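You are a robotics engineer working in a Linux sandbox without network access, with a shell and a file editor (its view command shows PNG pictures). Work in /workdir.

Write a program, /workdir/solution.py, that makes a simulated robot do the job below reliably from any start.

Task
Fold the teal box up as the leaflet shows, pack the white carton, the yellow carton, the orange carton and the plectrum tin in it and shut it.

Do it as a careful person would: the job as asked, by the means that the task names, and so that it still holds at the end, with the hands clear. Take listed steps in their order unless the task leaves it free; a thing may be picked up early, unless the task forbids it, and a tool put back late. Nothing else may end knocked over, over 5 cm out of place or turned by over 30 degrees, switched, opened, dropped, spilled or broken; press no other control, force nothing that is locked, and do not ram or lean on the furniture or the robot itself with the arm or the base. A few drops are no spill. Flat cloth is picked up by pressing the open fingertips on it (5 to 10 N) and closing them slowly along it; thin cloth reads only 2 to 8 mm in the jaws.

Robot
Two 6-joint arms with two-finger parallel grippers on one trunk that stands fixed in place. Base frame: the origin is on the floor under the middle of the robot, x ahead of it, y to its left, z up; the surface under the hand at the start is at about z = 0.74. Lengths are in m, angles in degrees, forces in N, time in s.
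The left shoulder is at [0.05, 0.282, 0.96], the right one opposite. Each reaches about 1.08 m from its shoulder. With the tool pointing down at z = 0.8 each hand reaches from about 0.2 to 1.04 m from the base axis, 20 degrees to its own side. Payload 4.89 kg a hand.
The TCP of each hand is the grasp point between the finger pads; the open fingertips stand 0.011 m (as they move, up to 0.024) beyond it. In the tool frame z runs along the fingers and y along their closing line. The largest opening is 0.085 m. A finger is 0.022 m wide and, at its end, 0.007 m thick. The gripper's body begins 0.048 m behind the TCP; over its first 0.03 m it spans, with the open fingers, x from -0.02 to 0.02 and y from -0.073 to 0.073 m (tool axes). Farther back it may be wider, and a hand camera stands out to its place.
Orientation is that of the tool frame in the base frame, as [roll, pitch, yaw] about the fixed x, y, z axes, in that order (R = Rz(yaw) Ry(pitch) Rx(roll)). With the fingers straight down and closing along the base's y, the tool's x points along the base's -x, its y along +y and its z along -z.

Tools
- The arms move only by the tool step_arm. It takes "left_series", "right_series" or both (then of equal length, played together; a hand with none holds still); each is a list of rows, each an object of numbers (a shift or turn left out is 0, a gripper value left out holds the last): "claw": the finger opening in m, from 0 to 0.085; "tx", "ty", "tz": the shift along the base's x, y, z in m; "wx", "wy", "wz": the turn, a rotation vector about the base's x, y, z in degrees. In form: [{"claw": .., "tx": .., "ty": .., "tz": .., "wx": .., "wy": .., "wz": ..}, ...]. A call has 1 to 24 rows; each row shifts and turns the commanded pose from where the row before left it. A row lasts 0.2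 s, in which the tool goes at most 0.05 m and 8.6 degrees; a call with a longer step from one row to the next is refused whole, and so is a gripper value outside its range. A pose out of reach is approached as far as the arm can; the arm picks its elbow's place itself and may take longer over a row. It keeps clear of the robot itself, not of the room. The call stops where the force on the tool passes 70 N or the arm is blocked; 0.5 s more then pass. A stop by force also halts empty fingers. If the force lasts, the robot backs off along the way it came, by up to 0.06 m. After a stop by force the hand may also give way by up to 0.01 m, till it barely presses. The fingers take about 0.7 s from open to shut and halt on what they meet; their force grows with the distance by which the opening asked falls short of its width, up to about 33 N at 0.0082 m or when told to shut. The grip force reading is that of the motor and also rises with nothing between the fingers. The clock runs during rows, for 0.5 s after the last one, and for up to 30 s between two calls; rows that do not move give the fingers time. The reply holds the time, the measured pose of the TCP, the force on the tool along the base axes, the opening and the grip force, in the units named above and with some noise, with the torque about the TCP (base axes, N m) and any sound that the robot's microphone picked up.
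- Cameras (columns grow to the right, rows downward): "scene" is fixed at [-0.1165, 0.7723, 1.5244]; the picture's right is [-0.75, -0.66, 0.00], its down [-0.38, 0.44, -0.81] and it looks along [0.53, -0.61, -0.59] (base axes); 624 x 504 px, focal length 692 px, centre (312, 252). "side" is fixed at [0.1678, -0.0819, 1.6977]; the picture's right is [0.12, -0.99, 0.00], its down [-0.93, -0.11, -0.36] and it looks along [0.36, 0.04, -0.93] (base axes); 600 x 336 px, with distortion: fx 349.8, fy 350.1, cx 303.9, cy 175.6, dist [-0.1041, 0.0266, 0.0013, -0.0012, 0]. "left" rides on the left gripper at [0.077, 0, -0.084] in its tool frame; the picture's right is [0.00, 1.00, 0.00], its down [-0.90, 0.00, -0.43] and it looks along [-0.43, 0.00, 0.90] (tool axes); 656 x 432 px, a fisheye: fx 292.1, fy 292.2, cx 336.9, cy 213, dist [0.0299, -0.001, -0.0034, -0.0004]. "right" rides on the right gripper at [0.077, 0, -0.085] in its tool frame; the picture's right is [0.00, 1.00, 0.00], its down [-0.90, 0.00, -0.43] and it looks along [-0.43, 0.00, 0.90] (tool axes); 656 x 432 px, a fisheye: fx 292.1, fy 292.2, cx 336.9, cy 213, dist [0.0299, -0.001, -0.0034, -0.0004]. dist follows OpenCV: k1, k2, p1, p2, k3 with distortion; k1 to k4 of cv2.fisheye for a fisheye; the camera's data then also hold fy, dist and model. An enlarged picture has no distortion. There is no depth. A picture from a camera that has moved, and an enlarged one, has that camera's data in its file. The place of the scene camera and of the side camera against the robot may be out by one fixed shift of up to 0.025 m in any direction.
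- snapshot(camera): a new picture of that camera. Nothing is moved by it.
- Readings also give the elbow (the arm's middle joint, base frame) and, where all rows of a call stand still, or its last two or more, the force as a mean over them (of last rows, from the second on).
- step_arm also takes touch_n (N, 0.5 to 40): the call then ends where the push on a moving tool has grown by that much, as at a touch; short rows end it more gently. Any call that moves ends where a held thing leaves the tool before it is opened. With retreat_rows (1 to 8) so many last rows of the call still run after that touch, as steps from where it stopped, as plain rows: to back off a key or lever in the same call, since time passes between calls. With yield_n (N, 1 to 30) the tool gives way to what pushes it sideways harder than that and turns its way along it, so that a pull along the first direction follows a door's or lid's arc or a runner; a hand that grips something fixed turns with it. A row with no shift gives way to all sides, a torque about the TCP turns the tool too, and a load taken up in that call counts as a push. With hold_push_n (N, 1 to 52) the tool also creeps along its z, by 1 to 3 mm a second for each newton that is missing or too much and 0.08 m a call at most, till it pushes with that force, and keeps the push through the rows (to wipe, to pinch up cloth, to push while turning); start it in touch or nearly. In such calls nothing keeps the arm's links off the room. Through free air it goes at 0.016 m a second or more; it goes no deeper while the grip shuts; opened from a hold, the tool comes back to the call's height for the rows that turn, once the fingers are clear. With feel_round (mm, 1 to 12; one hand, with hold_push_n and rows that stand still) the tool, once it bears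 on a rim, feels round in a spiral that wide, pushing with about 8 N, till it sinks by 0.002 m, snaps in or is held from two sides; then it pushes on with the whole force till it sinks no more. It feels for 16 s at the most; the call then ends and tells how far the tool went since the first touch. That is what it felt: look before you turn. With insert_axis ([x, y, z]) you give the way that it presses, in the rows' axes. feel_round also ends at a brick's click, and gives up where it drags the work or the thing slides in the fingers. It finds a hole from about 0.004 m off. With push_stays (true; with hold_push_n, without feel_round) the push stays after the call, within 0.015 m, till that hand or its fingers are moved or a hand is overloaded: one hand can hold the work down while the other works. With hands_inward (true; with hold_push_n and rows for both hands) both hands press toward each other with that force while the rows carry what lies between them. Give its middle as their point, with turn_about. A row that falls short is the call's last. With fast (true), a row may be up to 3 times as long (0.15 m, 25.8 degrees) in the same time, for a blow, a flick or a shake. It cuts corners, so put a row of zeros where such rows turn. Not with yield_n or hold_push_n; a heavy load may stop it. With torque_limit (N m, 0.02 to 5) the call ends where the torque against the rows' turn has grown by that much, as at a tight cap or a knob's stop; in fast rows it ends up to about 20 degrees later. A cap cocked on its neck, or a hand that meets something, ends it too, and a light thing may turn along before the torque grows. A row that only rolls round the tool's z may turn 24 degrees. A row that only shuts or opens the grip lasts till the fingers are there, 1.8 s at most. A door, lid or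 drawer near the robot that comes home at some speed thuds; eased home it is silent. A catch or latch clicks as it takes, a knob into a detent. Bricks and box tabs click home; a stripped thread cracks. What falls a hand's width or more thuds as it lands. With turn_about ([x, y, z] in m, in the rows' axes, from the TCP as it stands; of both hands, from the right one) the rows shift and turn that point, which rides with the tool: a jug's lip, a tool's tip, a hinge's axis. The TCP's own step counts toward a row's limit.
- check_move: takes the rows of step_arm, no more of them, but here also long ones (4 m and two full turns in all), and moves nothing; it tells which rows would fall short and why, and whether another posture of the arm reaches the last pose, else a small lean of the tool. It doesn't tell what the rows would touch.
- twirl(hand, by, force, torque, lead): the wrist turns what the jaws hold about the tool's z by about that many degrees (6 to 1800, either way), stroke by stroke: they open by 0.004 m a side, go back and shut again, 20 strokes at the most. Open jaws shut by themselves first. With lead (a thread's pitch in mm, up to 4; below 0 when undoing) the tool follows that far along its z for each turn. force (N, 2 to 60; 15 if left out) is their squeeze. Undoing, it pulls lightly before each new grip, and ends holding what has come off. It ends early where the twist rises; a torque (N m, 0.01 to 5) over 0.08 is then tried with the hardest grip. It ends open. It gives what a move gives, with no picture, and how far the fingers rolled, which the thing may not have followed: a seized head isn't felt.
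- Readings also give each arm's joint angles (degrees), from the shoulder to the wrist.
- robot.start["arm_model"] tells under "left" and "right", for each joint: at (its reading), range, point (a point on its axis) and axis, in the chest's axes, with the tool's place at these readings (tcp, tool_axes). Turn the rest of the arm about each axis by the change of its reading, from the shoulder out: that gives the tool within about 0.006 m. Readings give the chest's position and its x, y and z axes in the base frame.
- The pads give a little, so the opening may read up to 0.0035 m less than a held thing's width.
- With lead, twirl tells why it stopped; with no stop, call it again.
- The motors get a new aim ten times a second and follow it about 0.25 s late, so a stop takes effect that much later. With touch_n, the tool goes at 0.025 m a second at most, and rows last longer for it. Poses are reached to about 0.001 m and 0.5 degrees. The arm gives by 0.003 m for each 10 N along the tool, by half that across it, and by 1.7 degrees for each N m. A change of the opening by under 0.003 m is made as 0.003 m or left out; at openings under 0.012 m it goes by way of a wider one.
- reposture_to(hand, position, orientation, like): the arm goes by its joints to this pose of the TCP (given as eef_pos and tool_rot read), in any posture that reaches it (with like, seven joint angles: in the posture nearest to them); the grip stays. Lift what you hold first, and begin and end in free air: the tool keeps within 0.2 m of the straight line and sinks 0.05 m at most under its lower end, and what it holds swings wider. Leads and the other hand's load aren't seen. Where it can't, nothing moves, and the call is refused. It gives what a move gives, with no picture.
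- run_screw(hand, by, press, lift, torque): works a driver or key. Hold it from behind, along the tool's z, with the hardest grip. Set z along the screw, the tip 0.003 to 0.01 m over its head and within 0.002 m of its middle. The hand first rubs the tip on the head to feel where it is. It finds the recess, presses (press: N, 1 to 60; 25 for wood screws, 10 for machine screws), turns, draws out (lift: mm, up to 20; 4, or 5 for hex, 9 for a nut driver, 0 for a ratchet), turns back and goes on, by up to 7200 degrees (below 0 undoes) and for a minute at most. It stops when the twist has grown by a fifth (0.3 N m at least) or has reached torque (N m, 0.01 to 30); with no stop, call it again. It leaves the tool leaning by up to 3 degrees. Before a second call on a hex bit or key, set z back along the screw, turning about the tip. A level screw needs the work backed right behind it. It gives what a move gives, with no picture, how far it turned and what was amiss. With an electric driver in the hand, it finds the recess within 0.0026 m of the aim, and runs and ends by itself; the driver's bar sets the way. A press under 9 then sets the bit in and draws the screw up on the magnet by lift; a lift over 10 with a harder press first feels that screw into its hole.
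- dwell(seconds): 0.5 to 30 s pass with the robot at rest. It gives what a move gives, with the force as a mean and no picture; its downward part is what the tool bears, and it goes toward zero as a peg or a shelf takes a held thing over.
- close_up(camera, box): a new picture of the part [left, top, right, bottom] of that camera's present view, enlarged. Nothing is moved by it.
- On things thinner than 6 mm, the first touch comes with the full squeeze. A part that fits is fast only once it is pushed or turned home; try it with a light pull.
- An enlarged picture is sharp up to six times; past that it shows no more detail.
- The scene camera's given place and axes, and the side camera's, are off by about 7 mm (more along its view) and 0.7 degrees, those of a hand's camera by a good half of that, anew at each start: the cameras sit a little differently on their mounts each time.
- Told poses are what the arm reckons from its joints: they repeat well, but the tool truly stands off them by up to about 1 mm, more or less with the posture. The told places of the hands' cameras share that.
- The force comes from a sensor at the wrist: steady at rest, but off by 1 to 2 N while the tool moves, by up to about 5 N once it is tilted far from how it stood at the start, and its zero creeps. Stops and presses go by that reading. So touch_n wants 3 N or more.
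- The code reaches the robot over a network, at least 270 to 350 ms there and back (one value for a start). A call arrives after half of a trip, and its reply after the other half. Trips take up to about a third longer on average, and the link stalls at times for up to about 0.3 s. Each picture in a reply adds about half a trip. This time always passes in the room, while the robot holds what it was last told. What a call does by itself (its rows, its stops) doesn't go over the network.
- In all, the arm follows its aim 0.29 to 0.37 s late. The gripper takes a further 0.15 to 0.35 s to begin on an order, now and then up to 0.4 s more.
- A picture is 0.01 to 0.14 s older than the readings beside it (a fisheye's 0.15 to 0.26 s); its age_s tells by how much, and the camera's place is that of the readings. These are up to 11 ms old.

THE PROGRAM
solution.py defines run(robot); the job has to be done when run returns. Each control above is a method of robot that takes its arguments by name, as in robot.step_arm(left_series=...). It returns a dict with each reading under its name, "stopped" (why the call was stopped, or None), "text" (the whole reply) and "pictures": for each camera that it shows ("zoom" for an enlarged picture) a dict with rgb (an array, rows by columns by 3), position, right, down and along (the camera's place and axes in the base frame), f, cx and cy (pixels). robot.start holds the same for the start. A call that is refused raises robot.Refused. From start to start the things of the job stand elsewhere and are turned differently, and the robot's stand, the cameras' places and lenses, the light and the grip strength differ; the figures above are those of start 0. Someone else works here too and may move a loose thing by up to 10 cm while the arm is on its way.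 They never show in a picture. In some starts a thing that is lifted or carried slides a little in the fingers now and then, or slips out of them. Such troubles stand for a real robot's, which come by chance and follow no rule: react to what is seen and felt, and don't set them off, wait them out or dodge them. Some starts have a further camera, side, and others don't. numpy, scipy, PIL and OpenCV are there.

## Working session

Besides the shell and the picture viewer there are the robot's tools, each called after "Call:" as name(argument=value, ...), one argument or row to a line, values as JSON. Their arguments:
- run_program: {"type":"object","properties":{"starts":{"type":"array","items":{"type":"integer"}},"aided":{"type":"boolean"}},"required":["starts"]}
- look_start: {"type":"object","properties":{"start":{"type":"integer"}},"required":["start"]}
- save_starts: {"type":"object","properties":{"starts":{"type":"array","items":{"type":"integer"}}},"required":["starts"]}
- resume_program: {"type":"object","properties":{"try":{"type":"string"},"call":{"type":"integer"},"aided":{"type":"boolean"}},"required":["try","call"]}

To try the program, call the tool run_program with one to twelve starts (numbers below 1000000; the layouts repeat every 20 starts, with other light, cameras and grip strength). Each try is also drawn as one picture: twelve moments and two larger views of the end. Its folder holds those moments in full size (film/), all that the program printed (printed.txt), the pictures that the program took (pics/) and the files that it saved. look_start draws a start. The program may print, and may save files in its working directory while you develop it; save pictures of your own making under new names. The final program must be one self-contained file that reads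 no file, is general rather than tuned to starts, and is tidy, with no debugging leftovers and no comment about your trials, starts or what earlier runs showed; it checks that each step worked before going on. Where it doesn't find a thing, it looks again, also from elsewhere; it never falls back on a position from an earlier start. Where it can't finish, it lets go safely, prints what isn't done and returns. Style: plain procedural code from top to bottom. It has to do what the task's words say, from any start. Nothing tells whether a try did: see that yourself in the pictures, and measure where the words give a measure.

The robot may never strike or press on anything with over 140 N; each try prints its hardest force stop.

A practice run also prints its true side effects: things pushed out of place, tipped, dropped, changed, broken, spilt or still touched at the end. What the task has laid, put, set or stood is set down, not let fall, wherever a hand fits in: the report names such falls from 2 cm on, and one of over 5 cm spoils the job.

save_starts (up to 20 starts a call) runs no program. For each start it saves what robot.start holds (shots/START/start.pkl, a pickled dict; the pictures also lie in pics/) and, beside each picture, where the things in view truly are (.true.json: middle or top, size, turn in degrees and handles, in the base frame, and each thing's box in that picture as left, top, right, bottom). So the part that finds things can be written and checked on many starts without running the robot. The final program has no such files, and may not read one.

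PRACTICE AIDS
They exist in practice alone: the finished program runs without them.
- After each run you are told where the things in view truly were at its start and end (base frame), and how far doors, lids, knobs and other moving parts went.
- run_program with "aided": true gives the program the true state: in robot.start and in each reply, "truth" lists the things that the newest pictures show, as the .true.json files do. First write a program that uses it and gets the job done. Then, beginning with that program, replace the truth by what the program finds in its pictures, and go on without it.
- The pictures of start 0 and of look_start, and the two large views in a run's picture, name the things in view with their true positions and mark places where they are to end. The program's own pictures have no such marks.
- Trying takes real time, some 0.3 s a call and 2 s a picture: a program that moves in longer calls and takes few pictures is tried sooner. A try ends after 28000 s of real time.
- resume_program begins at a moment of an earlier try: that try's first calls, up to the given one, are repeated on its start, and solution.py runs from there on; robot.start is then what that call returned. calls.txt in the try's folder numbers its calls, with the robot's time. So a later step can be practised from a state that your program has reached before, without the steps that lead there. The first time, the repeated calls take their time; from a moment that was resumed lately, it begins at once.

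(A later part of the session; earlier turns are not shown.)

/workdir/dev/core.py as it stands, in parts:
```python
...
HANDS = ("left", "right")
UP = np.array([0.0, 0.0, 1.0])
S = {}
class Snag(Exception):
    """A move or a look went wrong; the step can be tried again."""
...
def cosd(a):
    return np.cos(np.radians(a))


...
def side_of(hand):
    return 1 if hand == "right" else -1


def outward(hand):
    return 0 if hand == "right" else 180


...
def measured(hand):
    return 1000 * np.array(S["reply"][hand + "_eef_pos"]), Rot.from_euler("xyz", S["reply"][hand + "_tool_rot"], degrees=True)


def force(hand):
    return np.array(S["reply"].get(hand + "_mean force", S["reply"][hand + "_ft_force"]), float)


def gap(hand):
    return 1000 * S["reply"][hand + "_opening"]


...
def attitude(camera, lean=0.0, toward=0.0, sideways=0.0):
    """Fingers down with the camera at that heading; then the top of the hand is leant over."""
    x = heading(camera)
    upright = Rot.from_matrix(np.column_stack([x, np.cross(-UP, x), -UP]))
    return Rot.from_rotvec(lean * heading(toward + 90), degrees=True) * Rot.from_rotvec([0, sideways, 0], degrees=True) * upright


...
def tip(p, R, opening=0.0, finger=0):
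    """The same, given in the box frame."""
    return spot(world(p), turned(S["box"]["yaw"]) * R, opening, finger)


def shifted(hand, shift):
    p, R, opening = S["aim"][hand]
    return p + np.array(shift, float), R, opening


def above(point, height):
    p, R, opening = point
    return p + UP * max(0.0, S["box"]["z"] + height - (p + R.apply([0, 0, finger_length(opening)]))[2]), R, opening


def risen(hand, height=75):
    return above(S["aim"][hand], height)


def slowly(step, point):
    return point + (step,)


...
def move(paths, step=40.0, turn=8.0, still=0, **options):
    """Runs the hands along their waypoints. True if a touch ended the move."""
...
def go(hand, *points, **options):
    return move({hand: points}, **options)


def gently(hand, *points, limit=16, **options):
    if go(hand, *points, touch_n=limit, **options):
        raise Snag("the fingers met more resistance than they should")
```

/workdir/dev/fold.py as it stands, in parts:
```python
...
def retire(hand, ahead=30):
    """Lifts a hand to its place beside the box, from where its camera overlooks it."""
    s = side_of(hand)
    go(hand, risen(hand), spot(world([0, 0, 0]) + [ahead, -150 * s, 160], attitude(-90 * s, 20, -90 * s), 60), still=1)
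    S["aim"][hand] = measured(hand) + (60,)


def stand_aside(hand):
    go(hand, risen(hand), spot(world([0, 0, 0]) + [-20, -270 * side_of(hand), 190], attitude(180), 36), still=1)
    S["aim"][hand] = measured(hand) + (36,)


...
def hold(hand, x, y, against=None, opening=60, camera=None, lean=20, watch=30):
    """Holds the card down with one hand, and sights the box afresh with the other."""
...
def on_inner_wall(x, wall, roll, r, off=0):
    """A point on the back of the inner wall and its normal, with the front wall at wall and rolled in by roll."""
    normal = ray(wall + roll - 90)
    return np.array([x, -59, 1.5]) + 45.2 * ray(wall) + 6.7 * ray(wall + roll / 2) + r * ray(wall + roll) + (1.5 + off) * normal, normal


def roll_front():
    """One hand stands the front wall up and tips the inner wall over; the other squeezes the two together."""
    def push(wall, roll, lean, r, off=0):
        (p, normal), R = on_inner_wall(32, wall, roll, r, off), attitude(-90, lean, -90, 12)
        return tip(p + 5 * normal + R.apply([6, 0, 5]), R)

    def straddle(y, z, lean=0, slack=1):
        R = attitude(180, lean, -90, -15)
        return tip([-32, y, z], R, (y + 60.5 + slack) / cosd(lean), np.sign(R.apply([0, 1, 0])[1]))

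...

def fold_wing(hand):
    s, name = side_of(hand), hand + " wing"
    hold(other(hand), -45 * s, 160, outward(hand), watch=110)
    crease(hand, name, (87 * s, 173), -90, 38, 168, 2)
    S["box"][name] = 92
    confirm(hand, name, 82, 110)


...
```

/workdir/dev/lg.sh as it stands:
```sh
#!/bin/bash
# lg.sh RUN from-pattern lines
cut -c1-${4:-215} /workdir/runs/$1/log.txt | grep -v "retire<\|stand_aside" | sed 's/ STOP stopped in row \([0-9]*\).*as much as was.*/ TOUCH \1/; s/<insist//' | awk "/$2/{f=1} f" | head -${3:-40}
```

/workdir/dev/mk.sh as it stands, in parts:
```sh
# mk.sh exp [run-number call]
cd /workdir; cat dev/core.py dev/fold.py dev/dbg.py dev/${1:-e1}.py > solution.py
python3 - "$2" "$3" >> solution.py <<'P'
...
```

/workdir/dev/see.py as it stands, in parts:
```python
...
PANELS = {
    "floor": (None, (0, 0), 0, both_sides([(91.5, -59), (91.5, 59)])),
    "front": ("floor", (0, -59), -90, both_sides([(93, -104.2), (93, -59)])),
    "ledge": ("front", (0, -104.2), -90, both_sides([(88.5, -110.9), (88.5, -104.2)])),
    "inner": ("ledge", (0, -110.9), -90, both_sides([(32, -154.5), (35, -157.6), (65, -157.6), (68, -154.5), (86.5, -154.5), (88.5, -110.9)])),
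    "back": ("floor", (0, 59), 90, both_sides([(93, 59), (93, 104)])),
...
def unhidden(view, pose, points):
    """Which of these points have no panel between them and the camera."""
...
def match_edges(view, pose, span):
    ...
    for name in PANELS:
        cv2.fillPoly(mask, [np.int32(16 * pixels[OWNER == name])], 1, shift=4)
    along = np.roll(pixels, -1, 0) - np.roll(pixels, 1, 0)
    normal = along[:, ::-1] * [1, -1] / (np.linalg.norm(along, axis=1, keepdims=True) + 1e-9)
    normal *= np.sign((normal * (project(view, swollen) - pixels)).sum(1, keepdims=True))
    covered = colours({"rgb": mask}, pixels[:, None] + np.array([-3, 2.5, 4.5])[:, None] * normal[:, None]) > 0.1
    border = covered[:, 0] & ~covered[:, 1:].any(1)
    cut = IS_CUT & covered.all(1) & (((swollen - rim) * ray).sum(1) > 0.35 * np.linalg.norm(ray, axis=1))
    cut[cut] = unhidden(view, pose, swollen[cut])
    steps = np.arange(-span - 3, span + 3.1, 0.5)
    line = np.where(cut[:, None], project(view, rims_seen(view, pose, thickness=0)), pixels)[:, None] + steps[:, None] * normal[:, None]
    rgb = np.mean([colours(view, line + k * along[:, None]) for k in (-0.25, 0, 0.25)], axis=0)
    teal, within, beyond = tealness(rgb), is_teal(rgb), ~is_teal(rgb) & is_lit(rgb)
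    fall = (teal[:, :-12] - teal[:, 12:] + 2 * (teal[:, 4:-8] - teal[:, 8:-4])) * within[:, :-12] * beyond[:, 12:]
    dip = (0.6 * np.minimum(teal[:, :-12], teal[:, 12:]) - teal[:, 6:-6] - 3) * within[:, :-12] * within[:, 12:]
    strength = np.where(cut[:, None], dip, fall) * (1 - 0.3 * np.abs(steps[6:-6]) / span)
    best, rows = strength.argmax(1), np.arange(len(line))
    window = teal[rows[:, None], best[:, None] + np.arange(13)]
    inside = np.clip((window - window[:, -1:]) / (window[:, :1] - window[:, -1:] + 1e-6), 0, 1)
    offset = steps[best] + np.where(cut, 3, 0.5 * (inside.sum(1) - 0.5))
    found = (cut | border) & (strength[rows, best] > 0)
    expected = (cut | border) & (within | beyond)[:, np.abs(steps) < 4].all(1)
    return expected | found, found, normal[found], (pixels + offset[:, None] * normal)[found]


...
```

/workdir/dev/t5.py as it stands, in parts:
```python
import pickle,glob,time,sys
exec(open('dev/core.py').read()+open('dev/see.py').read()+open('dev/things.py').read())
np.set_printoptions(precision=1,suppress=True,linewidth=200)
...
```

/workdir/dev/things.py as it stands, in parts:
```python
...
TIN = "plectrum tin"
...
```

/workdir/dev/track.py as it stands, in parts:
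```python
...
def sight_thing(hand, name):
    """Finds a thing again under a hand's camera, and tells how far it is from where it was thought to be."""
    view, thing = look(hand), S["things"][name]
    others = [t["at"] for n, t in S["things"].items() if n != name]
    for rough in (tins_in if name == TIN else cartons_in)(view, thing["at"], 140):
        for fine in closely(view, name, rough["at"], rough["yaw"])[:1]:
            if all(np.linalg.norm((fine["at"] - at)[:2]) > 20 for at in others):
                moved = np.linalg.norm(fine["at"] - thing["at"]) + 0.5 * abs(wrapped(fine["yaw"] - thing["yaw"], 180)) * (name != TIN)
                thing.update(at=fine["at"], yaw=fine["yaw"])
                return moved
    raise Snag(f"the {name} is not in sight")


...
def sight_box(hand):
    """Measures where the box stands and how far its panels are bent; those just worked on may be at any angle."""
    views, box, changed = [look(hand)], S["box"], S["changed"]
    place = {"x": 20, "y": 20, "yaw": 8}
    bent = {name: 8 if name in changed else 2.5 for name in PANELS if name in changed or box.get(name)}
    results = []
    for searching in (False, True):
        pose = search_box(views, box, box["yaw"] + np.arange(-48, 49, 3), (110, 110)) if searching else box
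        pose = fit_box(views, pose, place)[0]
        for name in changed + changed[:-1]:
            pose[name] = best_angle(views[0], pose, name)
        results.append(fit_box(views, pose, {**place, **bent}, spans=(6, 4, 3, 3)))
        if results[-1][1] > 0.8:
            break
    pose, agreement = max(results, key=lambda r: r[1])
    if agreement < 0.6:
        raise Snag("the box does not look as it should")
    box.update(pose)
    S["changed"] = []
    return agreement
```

View /tmp/m.png

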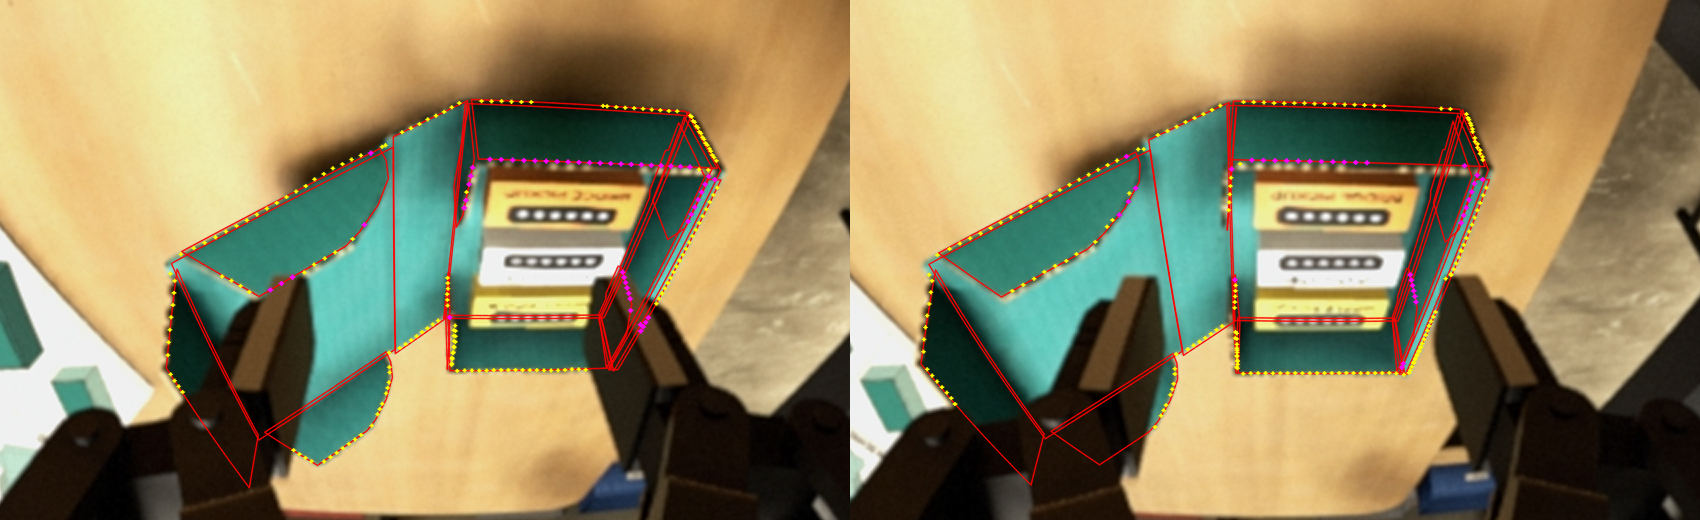

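```bash
cd /workdir; cp dev/fold.py dev/old/fold_b.py; python3 - <<'E'
s=open('dev/see.py').read()
s=s.replace("unhidden(view, pose, swollen[cut])","unhidden(view, pose, rim[cut])")
s=s.replace("expected = (cut | border) & (within | beyond)[:, np.abs(steps) < 4].all(1)","expected = border & (within | beyond)[:, np.abs(steps) < 4].all(1) | cut & within[:, np.abs(steps) == 4].all(1)")
open('dev/see.py','w').write(s)
s=open('dev/track.py').read()
s=s.replace('''box["yaw"] + np.arange(-48, 49, 3), (110, 110))''','''box["yaw"] + np.arange(-60, 61, 3), (180, 180))''')
s=s.replace('''    box.update(pose)
    S["changed"] = []''','''    box.update({key: pose[key] for key in [*place, *changed]})
    S["changed"] = []''')
s=s.replace('''    for rough in (tins_in if name == TIN else cartons_in)(view, thing["at"], 140):
''','''    found = (tins_in if name == TIN else cartons_in)(view, thing["at"], 140)
    for rough in sorted(found, key=lambda f: np.linalg.norm(f["at"] - thing["at"])):
''')
open('dev/track.py','w').write(s)
s=open('dev/fold.py').read()
a=s.index('def roll_front'); b=s.index('def fold_wing')
s=s[:a]+'''def straddle(hand, y, z, lean=0, slack=1):
    """Waypoint with one finger outside the upright front wall and the other inside the box, at y and z."""
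    R = attitude(outward(hand), lean, -90, 15 * side_of(hand))
    return tip([48 if hand == "right" else -32, y, z], R, (y + 60.5 + slack) / cosd(lean), np.sign(R.apply([0, 1, 0])[1]))


def squeeze(hand):
    for y in (-41, -45, -49, -52):
        go(hand, straddle(hand, y, 12 - (y + 41) / 6), still=2)
    set_jaws(hand, 0)


def roll_front():
    """One hand stands the front wall up and tips the inner wall over; the other squeezes the two together."""
    def push(wall, roll, lean, r, off=0):
        (p, normal), R = on_inner_wall(32, wall, roll, r, off), attitude(-90, lean, -90, 12)
        return tip(p + 5 * normal + R.apply([6, 0, 5]), R)

    hold("left", -48, 55, -90)
    S["changed"] = ["front", "inner"]
    first = push(40, 40, 12, 22, off=12)
    go("right", above(first, 125), above(first, 90), first)
    go("right", push(45, 48, 12, 22), push(60, 52, 4, 22), push(70, 60, -8, 20), push(75, 72, -16, 19), push(78, 84, -20, 18),
       push(80, 96, -22, 18), push(83, 106, -24, 19), push(88, 118, -26, 21), step=4)
    if np.linalg.norm(force("right")) > 25:
        raise Snag("the inner wall is caught on the ears")
    go("left", risen("left"), straddle("left", -21, 88, 18, 12), straddle("left", -21, 44, 18, 12))
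    go("left", straddle("left", -20, 36, 18, 3), straddle("left", -21, 28, 14), step=4, still=2)
    go("right", shifted("right", [5, -5, 30]), over_ledge(70), step=20)
    go("left", straddle("left", -26, 20, 8), straddle("left", -32, 14.5, 3), straddle("left", -37, 12), step=3, still=1)
    squeeze("left")
    if gap("left") > 13:
        go("right", straddle("right", -24, 70, slack=5), slowly(8, straddle("right", -24, 12, slack=5)), straddle("right", -33, 12), still=2)
        squeeze("right")
        set_jaws("right", 40)
        go("right", risen("right", 70), over_ledge(70), step=20)
    locked = 6 < gap("left") < 13 and lock_front()
    set_jaws("left", 85)
    go("left", risen("left"), step=10)
    if not locked:
        raise Snag("the tabs have not clicked into the floor")
    S["box"].update({name: 90 for name in PANELS if "side" in name or "front" in name}, inner=90)
    S["changed"] = []
    stand_aside("right")
    retire("left")
    sight_box("left")


def over_ledge(z):
    return tip([55, -55, z], attitude(-90, 0, 0, 14))


def lock_front():
    """Presses on top of the squeezed wall, harder and harder. True once its tabs have clicked."""
    move({"left": [shifted("left", -3 * UP)], "right": [over_ledge(52)]})
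    for z in (37, 33, 29, 26, 23, 20):
        go("right", over_ledge(z), step=2.5, still=2)
        if S["clicks"] >= 2:
            break
    go("right", over_ledge(70))
    return S["clicks"] >= 2


'''+s[b:]
open('dev/fold.py','w').write(s)
s=open('dev/core.py').read()
s=s.replace('''def gently(''','''def set_jaws(hand, opening):
    go(hand, S["aim"][hand][:2] + (opening,), still=4)


def gently(''')
open('dev/core.py','w').write(s)
E
grep -n "np.abs(steps) == 4" dev/see.py | cut -c1-60; python3 dev/t7.py q 054_start1 054_start5 | tail -8; python3 dev/mk.py from=059_start54:8 "stop=roll the front"
```

```text
155:    expected = border & (within | beyond)[:, np.abs(step
054/1#153 confirm<fold_ear 0.95 [0.5 0.  0.8] 1.0s *LBE=86(85) 
054/5#278 confirm<raise_ba 0.89 [-2.   0.7 -0.5] 1.1s *back=39(41) 
84 rms [0.57, 0.39, 0.2] agr [0.79, 0.83, 0.89, 0.93]
059_start54 call 143 t 342.0 ['143 342.3 s snapshot']
```

Call:
resume_program(
  try="059_start54",
  call=143,
  aided=true,
)

```text
start 54: the program ran to its end; ended at 405 s after 27 calls; force stops 0; side effects: none; picture: runs/060_start54/film.png
truly, at the start (base frame, m): teal box middle [0.545, 0.079, 0.741], turned -90.0 degrees; white carton middle [0.551, 0.324, 0.75], turned 2.0 degrees; teal box inside top [0.546, 0.079, 0.743], turned -90.0 degrees; yellow carton middle [0.644, 0.361, 0.75], turned -96.0 degrees; orange carton middle [0.617, -0.242, 0.75], turned 21.0 degrees; plectrum tin middle [0.573, -0.141, 0.748], turned -16.0 degrees; teal box right side middle [0.544, -0.035, 0.741], turned to 0.0 degrees (shut 90.0, open 0.0); teal box right back ear middle [0.625, -0.035, 0.741], turned to 0.0 degrees (shut 90.0, open 0.0); teal box right front ear middle [0.46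, -0.034, 0.741], turned to -0.0 degrees (shut 90.0, open 0.0); teal box left lid wing middle [0.706, 0.182, 0.741], turned to 0.0 degrees (shut 90.0, open 0.0); teal box left back ear middle [0.626, 0.193, 0.741], turned to 0.0 degrees (shut 90.0, open 0.0); teal box right lid wing middle [0.705, -0.025, 0.741], turned to 0.0 degrees (shut 90.0, open 0.0); teal box left side middle [0.545, 0.194, 0.741], turned to 0.0 degrees (shut 90.0, open 0.0); teal box front wall middle [0.463, 0.08, 0.741], turned to -0.0 degrees (shut 90.0, open 0.0); teal box back wall middle [0.626, 0.079, 0.741], turned to -0.0 degrees (shut 90.0, open 0.0); teal box wall top middle [0.437, 0.08, 0.741], turned to -0.0 degrees (shut 90.0, open 0.0)
truly, at the end (base frame, m): teal box middle [0.571, 0.002, 0.742], turned -89.0 degrees; white carton middle [0.551, 0.324, 0.75], turned 2.0 degrees; teal box inside top [0.572, 0.002, 0.743], turned -89.0 degrees; yellow carton middle [0.644, 0.361, 0.75], turned -96.0 degrees; orange carton middle [0.617, -0.242, 0.75], turned 21.0 degrees; plectrum tin middle [0.507, -0.22, 0.748], turned -34.0 degrees; teal box left side middle [0.569, 0.094, 0.764], turned to 90.1 degrees (shut 90.0, open 0.0); teal box right side middle [0.572, -0.089, 0.764], turned to 90.3 degrees (shut 90.0, open 0.0); teal box left back ear middle [0.645, 0.111, 0.764], turned to -38.8 degrees (shut 90.0, open 0.0); teal box right back ear middle [0.648, -0.104, 0.764], turned to -39.0 degrees (shut 90.0, open 0.0); teal box right front ear middle [0.516, -0.061, 0.764], turned to 89.6 degrees (shut 90.0, open 0.0); teal box left front ear middle [0.514, 0.064, 0.764], turned to 89.6 degrees (shut 90.0, open 0.0); teal box wall top middle [0.515, 0.001, 0.787], turned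 to 81.5 degrees (shut 90.0, open 0.0); teal box left lid wing middle [0.73, 0.108, 0.742], turned to 0.2 degrees (shut 90.0, open 0.0); teal box right lid wing middle [0.733, -0.098, 0.742], turned to 0.1 degrees (shut 90.0, open 0.0); teal box inner wall middle [0.519, 0.002, 0.765], turned to 97.5 degrees (shut 90.0, open 0.0)
truly, parts that move: teal box right side turns from 90 (shut) to 0 (open) degrees: 0 at the start, 0 to 160.2 on the way, 90.3 at the end; teal box right back ear turns from 90 (shut) to 0 (open) degrees: 0 at the start, -76.5 to 0 on the way, -39 at the end; teal box right front ear turns from 90 (shut) to 0 (open) degrees: -0 at the start, -76.5 to 152.4 on the way, 89.6 at the end; teal box left lid wing turns from 90 (shut) to 0 (open) degrees: 0 at the start, 0 to 0.2 on the way, 0.2 at the end; teal box left back ear turns from 90 (shut) to 0 (open) degrees: 0 at the start, -76.5 to 0 on the way, -38.8 at the end; teal box right lid wing turns from 90 (shut) to 0 (open) degrees: 0 at the start, 0 to 0.1 on the way, 0.1 at the end; teal box left side turns from 90 (shut) to 0 (open) degrees: 0 at the start, 0 to 160.2 on the way, 90.1 at the end; teal box front wall turns from 90 (shut) to 0 (open) degrees: -0 at the start, -0.1 to 90.7 on the way, 89.4 at the end
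The job is not done: stop
```

```bash
cd /workdir; dev/lg.sh 060_start54 "roll the front" 45 190
```

```text
== 9 roll the front wall
#145 BOX hold<roll_front 0.95 [571.5   4.3 -89.1] moved [0.  0.3 0. ] err [-0.5  1.3 -0.1] front=32(37)
#146 t=348.8 roll_front r [  30.4 -124.1   49.9] err [-0.4 -0.3  1.1] F [-1.   0.7  1.2] o 0.0 g 16 | hold [-0.1 -1.  33.1] 
#148 t=357.1 roll_front r [ 30.6 -41.1  48. ] err [-0.5 -0.4  2.8] F [-1.8 -1.4  4.5] o 0.0 g 16 | hold [ 0.5 -0.7 32.6] 
#150 t=361.3 roll_front l [-31.9 -47.   35.5] err [ 0.1 -0.3 -0.2] F [-0.3  0.3 -0.6] o 54.2 
#151 t=363.5 roll_front l [-31.9 -40.6  24.8] err [0.2 0.6 1.7] F [-0.  -0.1  3.4] o 42.5 
#152 t=365.8 roll_front r [ 55.1 -54.4  72. ] err [0.  0.6 2. ] F [-0.6  0.8 -0.2] o 0.0 g 16 
#153 t=369.2 roll_front l [-32.  -49.3  13.1] err [0.1 0.  1. ] F [-0.8 -0.6  1.9] o 25.0 g 5 
#155 t=372.0 squeeze<roll_front l [-32.3 -50.6  12.7] err [-0.2  0.5  0.5] F [0.4 0.2 0. ] o 24.2 g 8 
#156 t=374.3 squeeze<roll_front l [-32.2 -52.5  13.6] err [-0.2  0.6  0.8] F [-0.1  0.2  0.2] o 20.3 g 9 
#157 t=376.6 squeeze<roll_front l [-31.9 -54.7  13.8] err [0.2 0.5 0.4] F [-0.3  0.7 -0.1] o 16.4 g 9 
#158 t=378.9 squeeze<roll_front l [-32.1 -56.   13.8] err [-0.   0.7 -0. ] F [ 0.   0.6 -1.3] o 10.1 
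#159 t=381.4 set_jaws<squeeze l [-32.1 -56.   13.6] err [-0.   0.7 -0.2] F [ 0.   0.6 -1.4] o 9.4 g 18 
#160 t=382.6 lock_front<roll_front l [-32.2 -55.7  12.1] err [-0.1  0.9  1.3] F [-0.9 -0.5  4.9] o 9.4 g 18 r [ 55.2 -54.6  54. ] err [0.1 0.4 2. ] F [-0.4 -0.2 -0.2] o 0.0 g 16 
#161 t=385.2 lock_front<roll_front r [ 55.1 -53.7  48.3] err [ 0.1  1.2 11.3] F [ 1.9 -4.7 23.5] o 0.0 g 10 heard: click, click
#162 t=386.6 lock_front<roll_front r [ 55.4 -54.1  71.8] err [0.3 0.9 1.8] F [-0.2  0.8  0.1] o 0.0 g 16 
#163 t=389.9 set_jaws<roll_front l [-35.9 -56.1  24.9] err [-0.3  0.6  0.9] F [-0.2  0.5 -0.5] o 84.6 
#164 t=392.1 roll_front l [-35.9 -56.5  75.2] err [-0.4  0.2  0.4] F [-0.4  0.1 -1.2] o 84.6 
#167 BOX roll_front 0.94 [571.1   2.3 -89. ] moved [-0.5 -2.   0.1] err [ 0.1  0.3 -0. ] 
PRINT The job is not done: stop
#170 <end> x=571.0 y=2.0 yaw=-89.0 LS=90.1 RS=90.3 LBE=-38.8 RBE=-39.0 RFE=89.6 LFE=89.6 ledge=81.5 inner=97.5
```

```bash
cd /workdir; cat > dev/e4.py <<'E'


def roll_front():
    S["holding"].clear()
    S["box"].update(x=571.6, y=4.0, yaw=-89.1)
    S["aim"] = {h: measured(h) + (0,) for h in HANDS}
    S["changed"] = ["front", "inner"]
    if gap("left") > 13 and HELP:
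        go("right", straddle("right", -24, 70, slack=5), slowly(8, straddle("right", -24, 12, slack=5)), straddle("right", -33, 12), still=2)
        squeeze("right")
        set_jaws("right", 40)
        go("right", risen("right", 70), over_ledge(70), step=20)
    locked = 6 < gap("left") < 13 and lock_front()
    set_jaws("left", 85)
    go("left", risen("left"), step=10)
    stand_aside("right")
    retire("left")
    if locked:
        S["box"].update({name: 90 for name in PANELS if "side" in name or "front" in name}, inner=90)
        S["changed"] = []
    sight_box("left")
HELP = True
E
python3 dev/mk.py from=059_start54:8 "stop=roll the front" exp=e4
```

```text
059_start54 call 143 t 342.0 ['143 342.3 s snapshot']
```

Call:
resume_program(
  try="059_start54",
  call=158,
  aided=true,
)

```text
start 54: the program ran to its end; ended at 423 s after 19 calls; force stops 0; side effects: none; picture: runs/061_start54/film.png
truly, at the start (base frame, m): teal box middle [0.545, 0.079, 0.741], turned -90.0 degrees; white carton middle [0.551, 0.324, 0.75], turned 2.0 degrees; teal box inside top [0.546, 0.079, 0.743], turned -90.0 degrees; yellow carton middle [0.644, 0.361, 0.75], turned -96.0 degrees; orange carton middle [0.617, -0.242, 0.75], turned 21.0 degrees; plectrum tin middle [0.573, -0.141, 0.748], turned -16.0 degrees; teal box right side middle [0.544, -0.035, 0.741], turned to 0.0 degrees (shut 90.0, open 0.0); teal box right back ear middle [0.625, -0.035, 0.741], turned to 0.0 degrees (shut 90.0, open 0.0); teal box right front ear middle [0.46, -0.034, 0.741], turned to -0.0 degrees (shut 90.0, open 0.0); teal box left lid wing middle [0.706, 0.182, 0.741], turned to 0.0 degrees (shut 90.0, open 0.0); teal box left back ear middle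 [0.626, 0.193, 0.741], turned to 0.0 degrees (shut 90.0, open 0.0); teal box right lid wing middle [0.705, -0.025, 0.741], turned to 0.0 degrees (shut 90.0, open 0.0); teal box left side middle [0.545, 0.194, 0.741], turned to 0.0 degrees (shut 90.0, open 0.0); teal box front wall middle [0.463, 0.08, 0.741], turned to -0.0 degrees (shut 90.0, open 0.0); teal box back wall middle [0.626, 0.079, 0.741], turned to -0.0 degrees (shut 90.0, open 0.0); teal box wall top middle [0.437, 0.08, 0.741], turned to -0.0 degrees (shut 90.0, open 0.0)
truly, at the end (base frame, m): teal box middle [0.571, 0.003, 0.742], turned -89.0 degrees; white carton middle [0.551, 0.324, 0.75], turned 2.0 degrees; teal box inside top [0.572, 0.003, 0.743], turned -89.0 degrees; yellow carton middle [0.644, 0.361, 0.75], turned -96.0 degrees; orange carton middle [0.617, -0.242, 0.75], turned 21.0 degrees; plectrum tin middle [0.507, -0.22, 0.748], turned -34.0 degrees; teal box left side middle [0.569, 0.095, 0.764], turned to 90.1 degrees (shut 90.0, open 0.0); teal box right side middle [0.572, -0.088, 0.764], turned to 90.3 degrees (shut 90.0, open 0.0); teal box left back ear middle [0.644, 0.112, 0.764], turned to -38.8 degrees (shut 90.0, open 0.0); teal box right back ear middle [0.648, -0.103, 0.764], turned to -39.0 degrees (shut 90.0, open 0.0); teal box right front ear middle [0.516, -0.061, 0.764], turned to 89.6 degrees (shut 90.0, open 0.0); teal box wall top middle [0.515, 0.002, 0.787], turned to 85.1 degrees (shut 90.0, open 0.0); teal box left lid wing middle [0.729, 0.11, 0.742], turned to 0.1 degrees (shut 90.0, open 0.0); teal box right lid wing middle [0.733, -0.097, 0.742], turned to 0.1 degrees (shut 90.0, open 0.0); teal box inner wall middle [0.518, 0.002, 0.765], turned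 to 93.9 degrees (shut 90.0, open 0.0); teal box front wall middle [0.511, 0.002, 0.764], turned to 89.4 degrees (shut 90.0, open 0.0)
truly, parts that move: teal box right side turns from 90 (shut) to 0 (open) degrees: 0 at the start, 0 to 90.3 on the way, 90.3 at the end; teal box right back ear turns from 90 (shut) to 0 (open) degrees: 0 at the start, -39 to 0 on the way, -39 at the end; teal box right front ear turns from 90 (shut) to 0 (open) degrees: -0 at the start, -0 to 94.3 on the way, 89.6 at the end; teal box left lid wing turns from 90 (shut) to 0 (open) degrees: 0 at the start, 0 to 0.1 on the way, 0.1 at the end; teal box left back ear turns from 90 (shut) to 0 (open) degrees: 0 at the start, -38.8 to 0 on the way, -38.8 at the end; teal box right lid wing turns from 90 (shut) to 0 (open) degrees: 0 at the start, 0 to 0.1 on the way, 0.1 at the end; teal box left side turns from 90 (shut) to 0 (open) degrees: 0 at the start, 0 to 90.1 on the way, 90.1 at the end; teal box front wall turns from 90 (shut) to 0 (open) degrees: -0 at the start, -0 to 90.8 on the way, 89.4 at the end
The job is not done: stop
```

```bash
cd /workdir; dev/lg.sh 061_start54 "roll the front" 45 190; sed -i 's/HELP = True/HELP = False/' dev/e4.py; python3 dev/mk.py from=059_start54:8 "stop=roll the front" exp=e4
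```

```text
== 9 roll the front wall
#144 t=383.3 roll_front r [ 48.4 -48.9  12.7] err [ 0.4 -1.5  0.7] F [ 0.2 -2.5  1.4] o 28.9 
#145 t=384.9 squeeze<roll_front r [ 48.4 -52.   12.4] err [ 0.4 -0.6  0.3] F [ 0.2 -1.3  0.5] o 21.5 
#146 t=387.3 squeeze<roll_front r [ 48.3 -53.9  13.5] err [ 0.2 -0.6  0.8] F [0.5 0.2 0.1] o 17.2 g 4 
#147 t=389.0 squeeze<roll_front r [ 47.9 -56.1  13.8] err [-0.  -0.8  0.5] F [-0.2  0.3 -0.3] o 12.9 
#148 t=390.8 squeeze<roll_front r [ 48.4 -56.7  13.7] err [ 0.4  0.1 -0.1] F [-0.3  0.7 -0.5] o 9.7 
#149 t=393.2 set_jaws<squeeze r [ 48.1 -57.   13.7] err [ 0.1 -0.2 -0.1] F [-0.2  0.8 -0.2] o 9.4 g 19 
#150 t=395.9 set_jaws<roll_front r [ 48.6 -57.   15.8] err [ 0.1 -0.2 -0. ] F [ 0.   0.9 -0.5] o 40.6 
#151 t=399.9 roll_front r [ 54.5 -54.8  69.8] err [-0.6  0.2 -0.2] F [-0.8 -0.3 -0.7] o 0.0 g 14 
#152 t=401.2 lock_front<roll_front l [-31.9 -56.7  14.3] err [-0.  -0.5  2.6] F [-0.9 -2.  10.2] o 9.4 g 20 r [ 54.3 -54.9  52.2] err [-0.7  0.1  0.2] F [-0.4  0.8  0.1] o 0.0 g 14 
#153 t=403.8 lock_front<roll_front r [ 54.3 -54.2  48. ] err [-0.6  0.7 10.9] F [ 2.  -4.5 25.8] o 0.0 g 10 heard: click, click
#154 t=405.0 lock_front<roll_front r [ 54.9 -54.7  69.7] err [-0.2  0.3 -0.3] F [-0.6 -0.3 -0.9] o 0.0 g 14 
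#155 t=408.4 set_jaws<roll_front l [-35.7 -56.6  26.5] err [-0.3 -0.4  1.6] F [-0.3  0.1 -0.4] o 84.6 
#156 t=410.4 roll_front l [-35.8 -56.9  73.5] err [-0.4 -0.7 -1.3] F [-0.1 -0.1 -1.3] o 84.6 
#159 BOX roll_front 0.91 [570.9   3.1 -88.8] moved [-0.7 -0.9  0.3] err [-0.1  0.1  0.2] 
PRINT The job is not done: stop
#162 <end> x=571.0 y=3.0 yaw=-89.0 LS=90.1 RS=90.3 LBE=-38.8 RBE=-39.0 RFE=89.6 LFE=89.6 ledge=85.1 inner=93.9
059_start54 call 143 t 342.0 ['143 342.3 s snapshot']
```

Call:
resume_program(
  try="059_start54",
  call=158,
  aided=true,
)

```text
start 54: the program ran to its end; ended at 397 s after 8 calls; force stops 0; side effects: none; picture: runs/062_start54/film.png
truly, at the start (base frame, m): teal box middle [0.545, 0.079, 0.741], turned -90.0 degrees; white carton middle [0.551, 0.324, 0.75], turned 2.0 degrees; teal box inside top [0.546, 0.079, 0.743], turned -90.0 degrees; yellow carton middle [0.644, 0.361, 0.75], turned -96.0 degrees; orange carton middle [0.617, -0.242, 0.75], turned 21.0 degrees; plectrum tin middle [0.573, -0.141, 0.748], turned -16.0 degrees; teal box right side middle [0.544, -0.035, 0.741], turned to 0.0 degrees (shut 90.0, open 0.0); teal box right back ear middle [0.625, -0.035, 0.741], turned to 0.0 degrees (shut 90.0, open 0.0); teal box right front ear middle [0.46, -0.034, 0.741], turned to -0.0 degrees (shut 90.0, open 0.0); teal box left lid wing middle [0.706, 0.182, 0.741], turned to 0.0 degrees (shut 90.0, open 0.0); teal box left back ear middle [0.626, 0.193, 0.741], turned to 0.0 degrees (shut 90.0, open 0.0); teal box right lid wing middle [0.705, -0.025, 0.741], turned to 0.0 degrees (shut 90.0, open 0.0); teal box left side middle [0.545, 0.194, 0.741], turned to 0.0 degrees (shut 90.0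, open 0.0); teal box front wall middle [0.463, 0.08, 0.741], turned to -0.0 degrees (shut 90.0, open 0.0); teal box back wall middle [0.626, 0.079, 0.741], turned to -0.0 degrees (shut 90.0, open 0.0); teal box wall top middle [0.437, 0.08, 0.741], turned to -0.0 degrees (shut 90.0, open 0.0)
truly, at the end (base frame, m): teal box middle [0.564, 0.003, 0.742], turned -89.0 degrees; white carton middle [0.551, 0.324, 0.75], turned 2.0 degrees; teal box inside top [0.566, 0.004, 0.743], turned -89.0 degrees; yellow carton middle [0.644, 0.361, 0.75], turned -96.0 degrees; orange carton middle [0.617, -0.242, 0.75], turned 21.0 degrees; plectrum tin middle [0.507, -0.22, 0.748], turned -34.0 degrees; teal box right side middle [0.566, -0.088, 0.764], turned to 90.3 degrees (shut 90.0, open 0.0); teal box left side middle [0.562, 0.095, 0.764], turned to 90.1 degrees (shut 90.0, open 0.0); teal box left back ear middle [0.637, 0.113, 0.764], turned to -38.8 degrees (shut 90.0, open 0.0); teal box right back ear middle [0.642, -0.102, 0.764], turned to -39.0 degrees (shut 90.0, open 0.0); teal box right front ear middle [0.508, -0.061, 0.764], turned to 87.6 degrees (shut 90.0, open 0.0); teal box left front ear middle [0.505, 0.065, 0.764], turned to 87.4 degrees (shut 90.0, open 0.0); teal box inner wall middle [0.498, 0.002, 0.795], turned to 38.1 degrees (shut 90.0, open 0.0); teal box left lid wing middle [0.722, 0.111, 0.742], turned to 0.1 degrees (shut 90.0, open 0.0); teal box wall top middle [0.478, 0.001, 0.78], turned to 57.2 degrees (shut 90.0, open 0.0); teal box right lid wing middle [0.727, -0.096, 0.742], turned to 0.1 degrees (shut 90.0, open 0.0)
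truly, parts that move: teal box right side turns from 90 (shut) to 0 (open) degrees: 0 at the start, 0 to 90.3 on the way, 90.3 at the end; teal box right back ear turns from 90 (shut) to 0 (open) degrees: 0 at the start, -39 to 0 on the way, -39 at the end; teal box right front ear turns from 90 (shut) to 0 (open) degrees: -0 at the start, -0 to 87.6 on the way, 87.6 at the end; teal box left lid wing turns from 90 (shut) to 0 (open) degrees: 0 at the start, 0 to 0.1 on the way, 0.1 at the end; teal box left back ear turns from 90 (shut) to 0 (open) degrees: 0 at the start, -38.8 to 0 on the way, -38.8 at the end; teal box right lid wing turns from 90 (shut) to 0 (open) degrees: 0 at the start, 0 to 0.1 on the way, 0.1 at the end; teal box left side turns from 90 (shut) to 0 (open) degrees: 0 at the start, 0 to 90.1 on the way, 90.1 at the end; teal box front wall turns from 90 (shut) to 0 (open) degrees: -0 at the start, -0 to 88.6 on the way, 52.1 at the end
The job is not done: stop
```

```bash
cd /workdir; dev/lg.sh 062_start54 "roll the front" 45 190
```

```text
== 9 roll the front wall
#144 t=380.5 set_jaws<roll_front l [-35.5 -56.6  26.4] err [-0.  -0.4 -1.5] F [-0.2  0.4 -0.1] o 84.6 
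#145 t=382.6 roll_front l [-35.8 -56.8  74.2] err [-0.3 -0.6 -0.6] F [-0.1 -0.2 -1.1] o 84.6 
#148 BOX roll_front 0.91 [564.3   3.8 -88.6] moved [-7.3 -0.2  0.5] err [0.3 0.8 0.4] *front=52 *inner=48 LS=86(90) RS=86(90) split 57/38
PRINT The job is not done: stop
#151 <end> x=564.0 y=3.0 yaw=-89.0 RS=90.3 LS=90.1 LBE=-38.8 RBE=-39.0 RFE=87.6 LFE=87.4 inner=38.1 ledge=57.2
```

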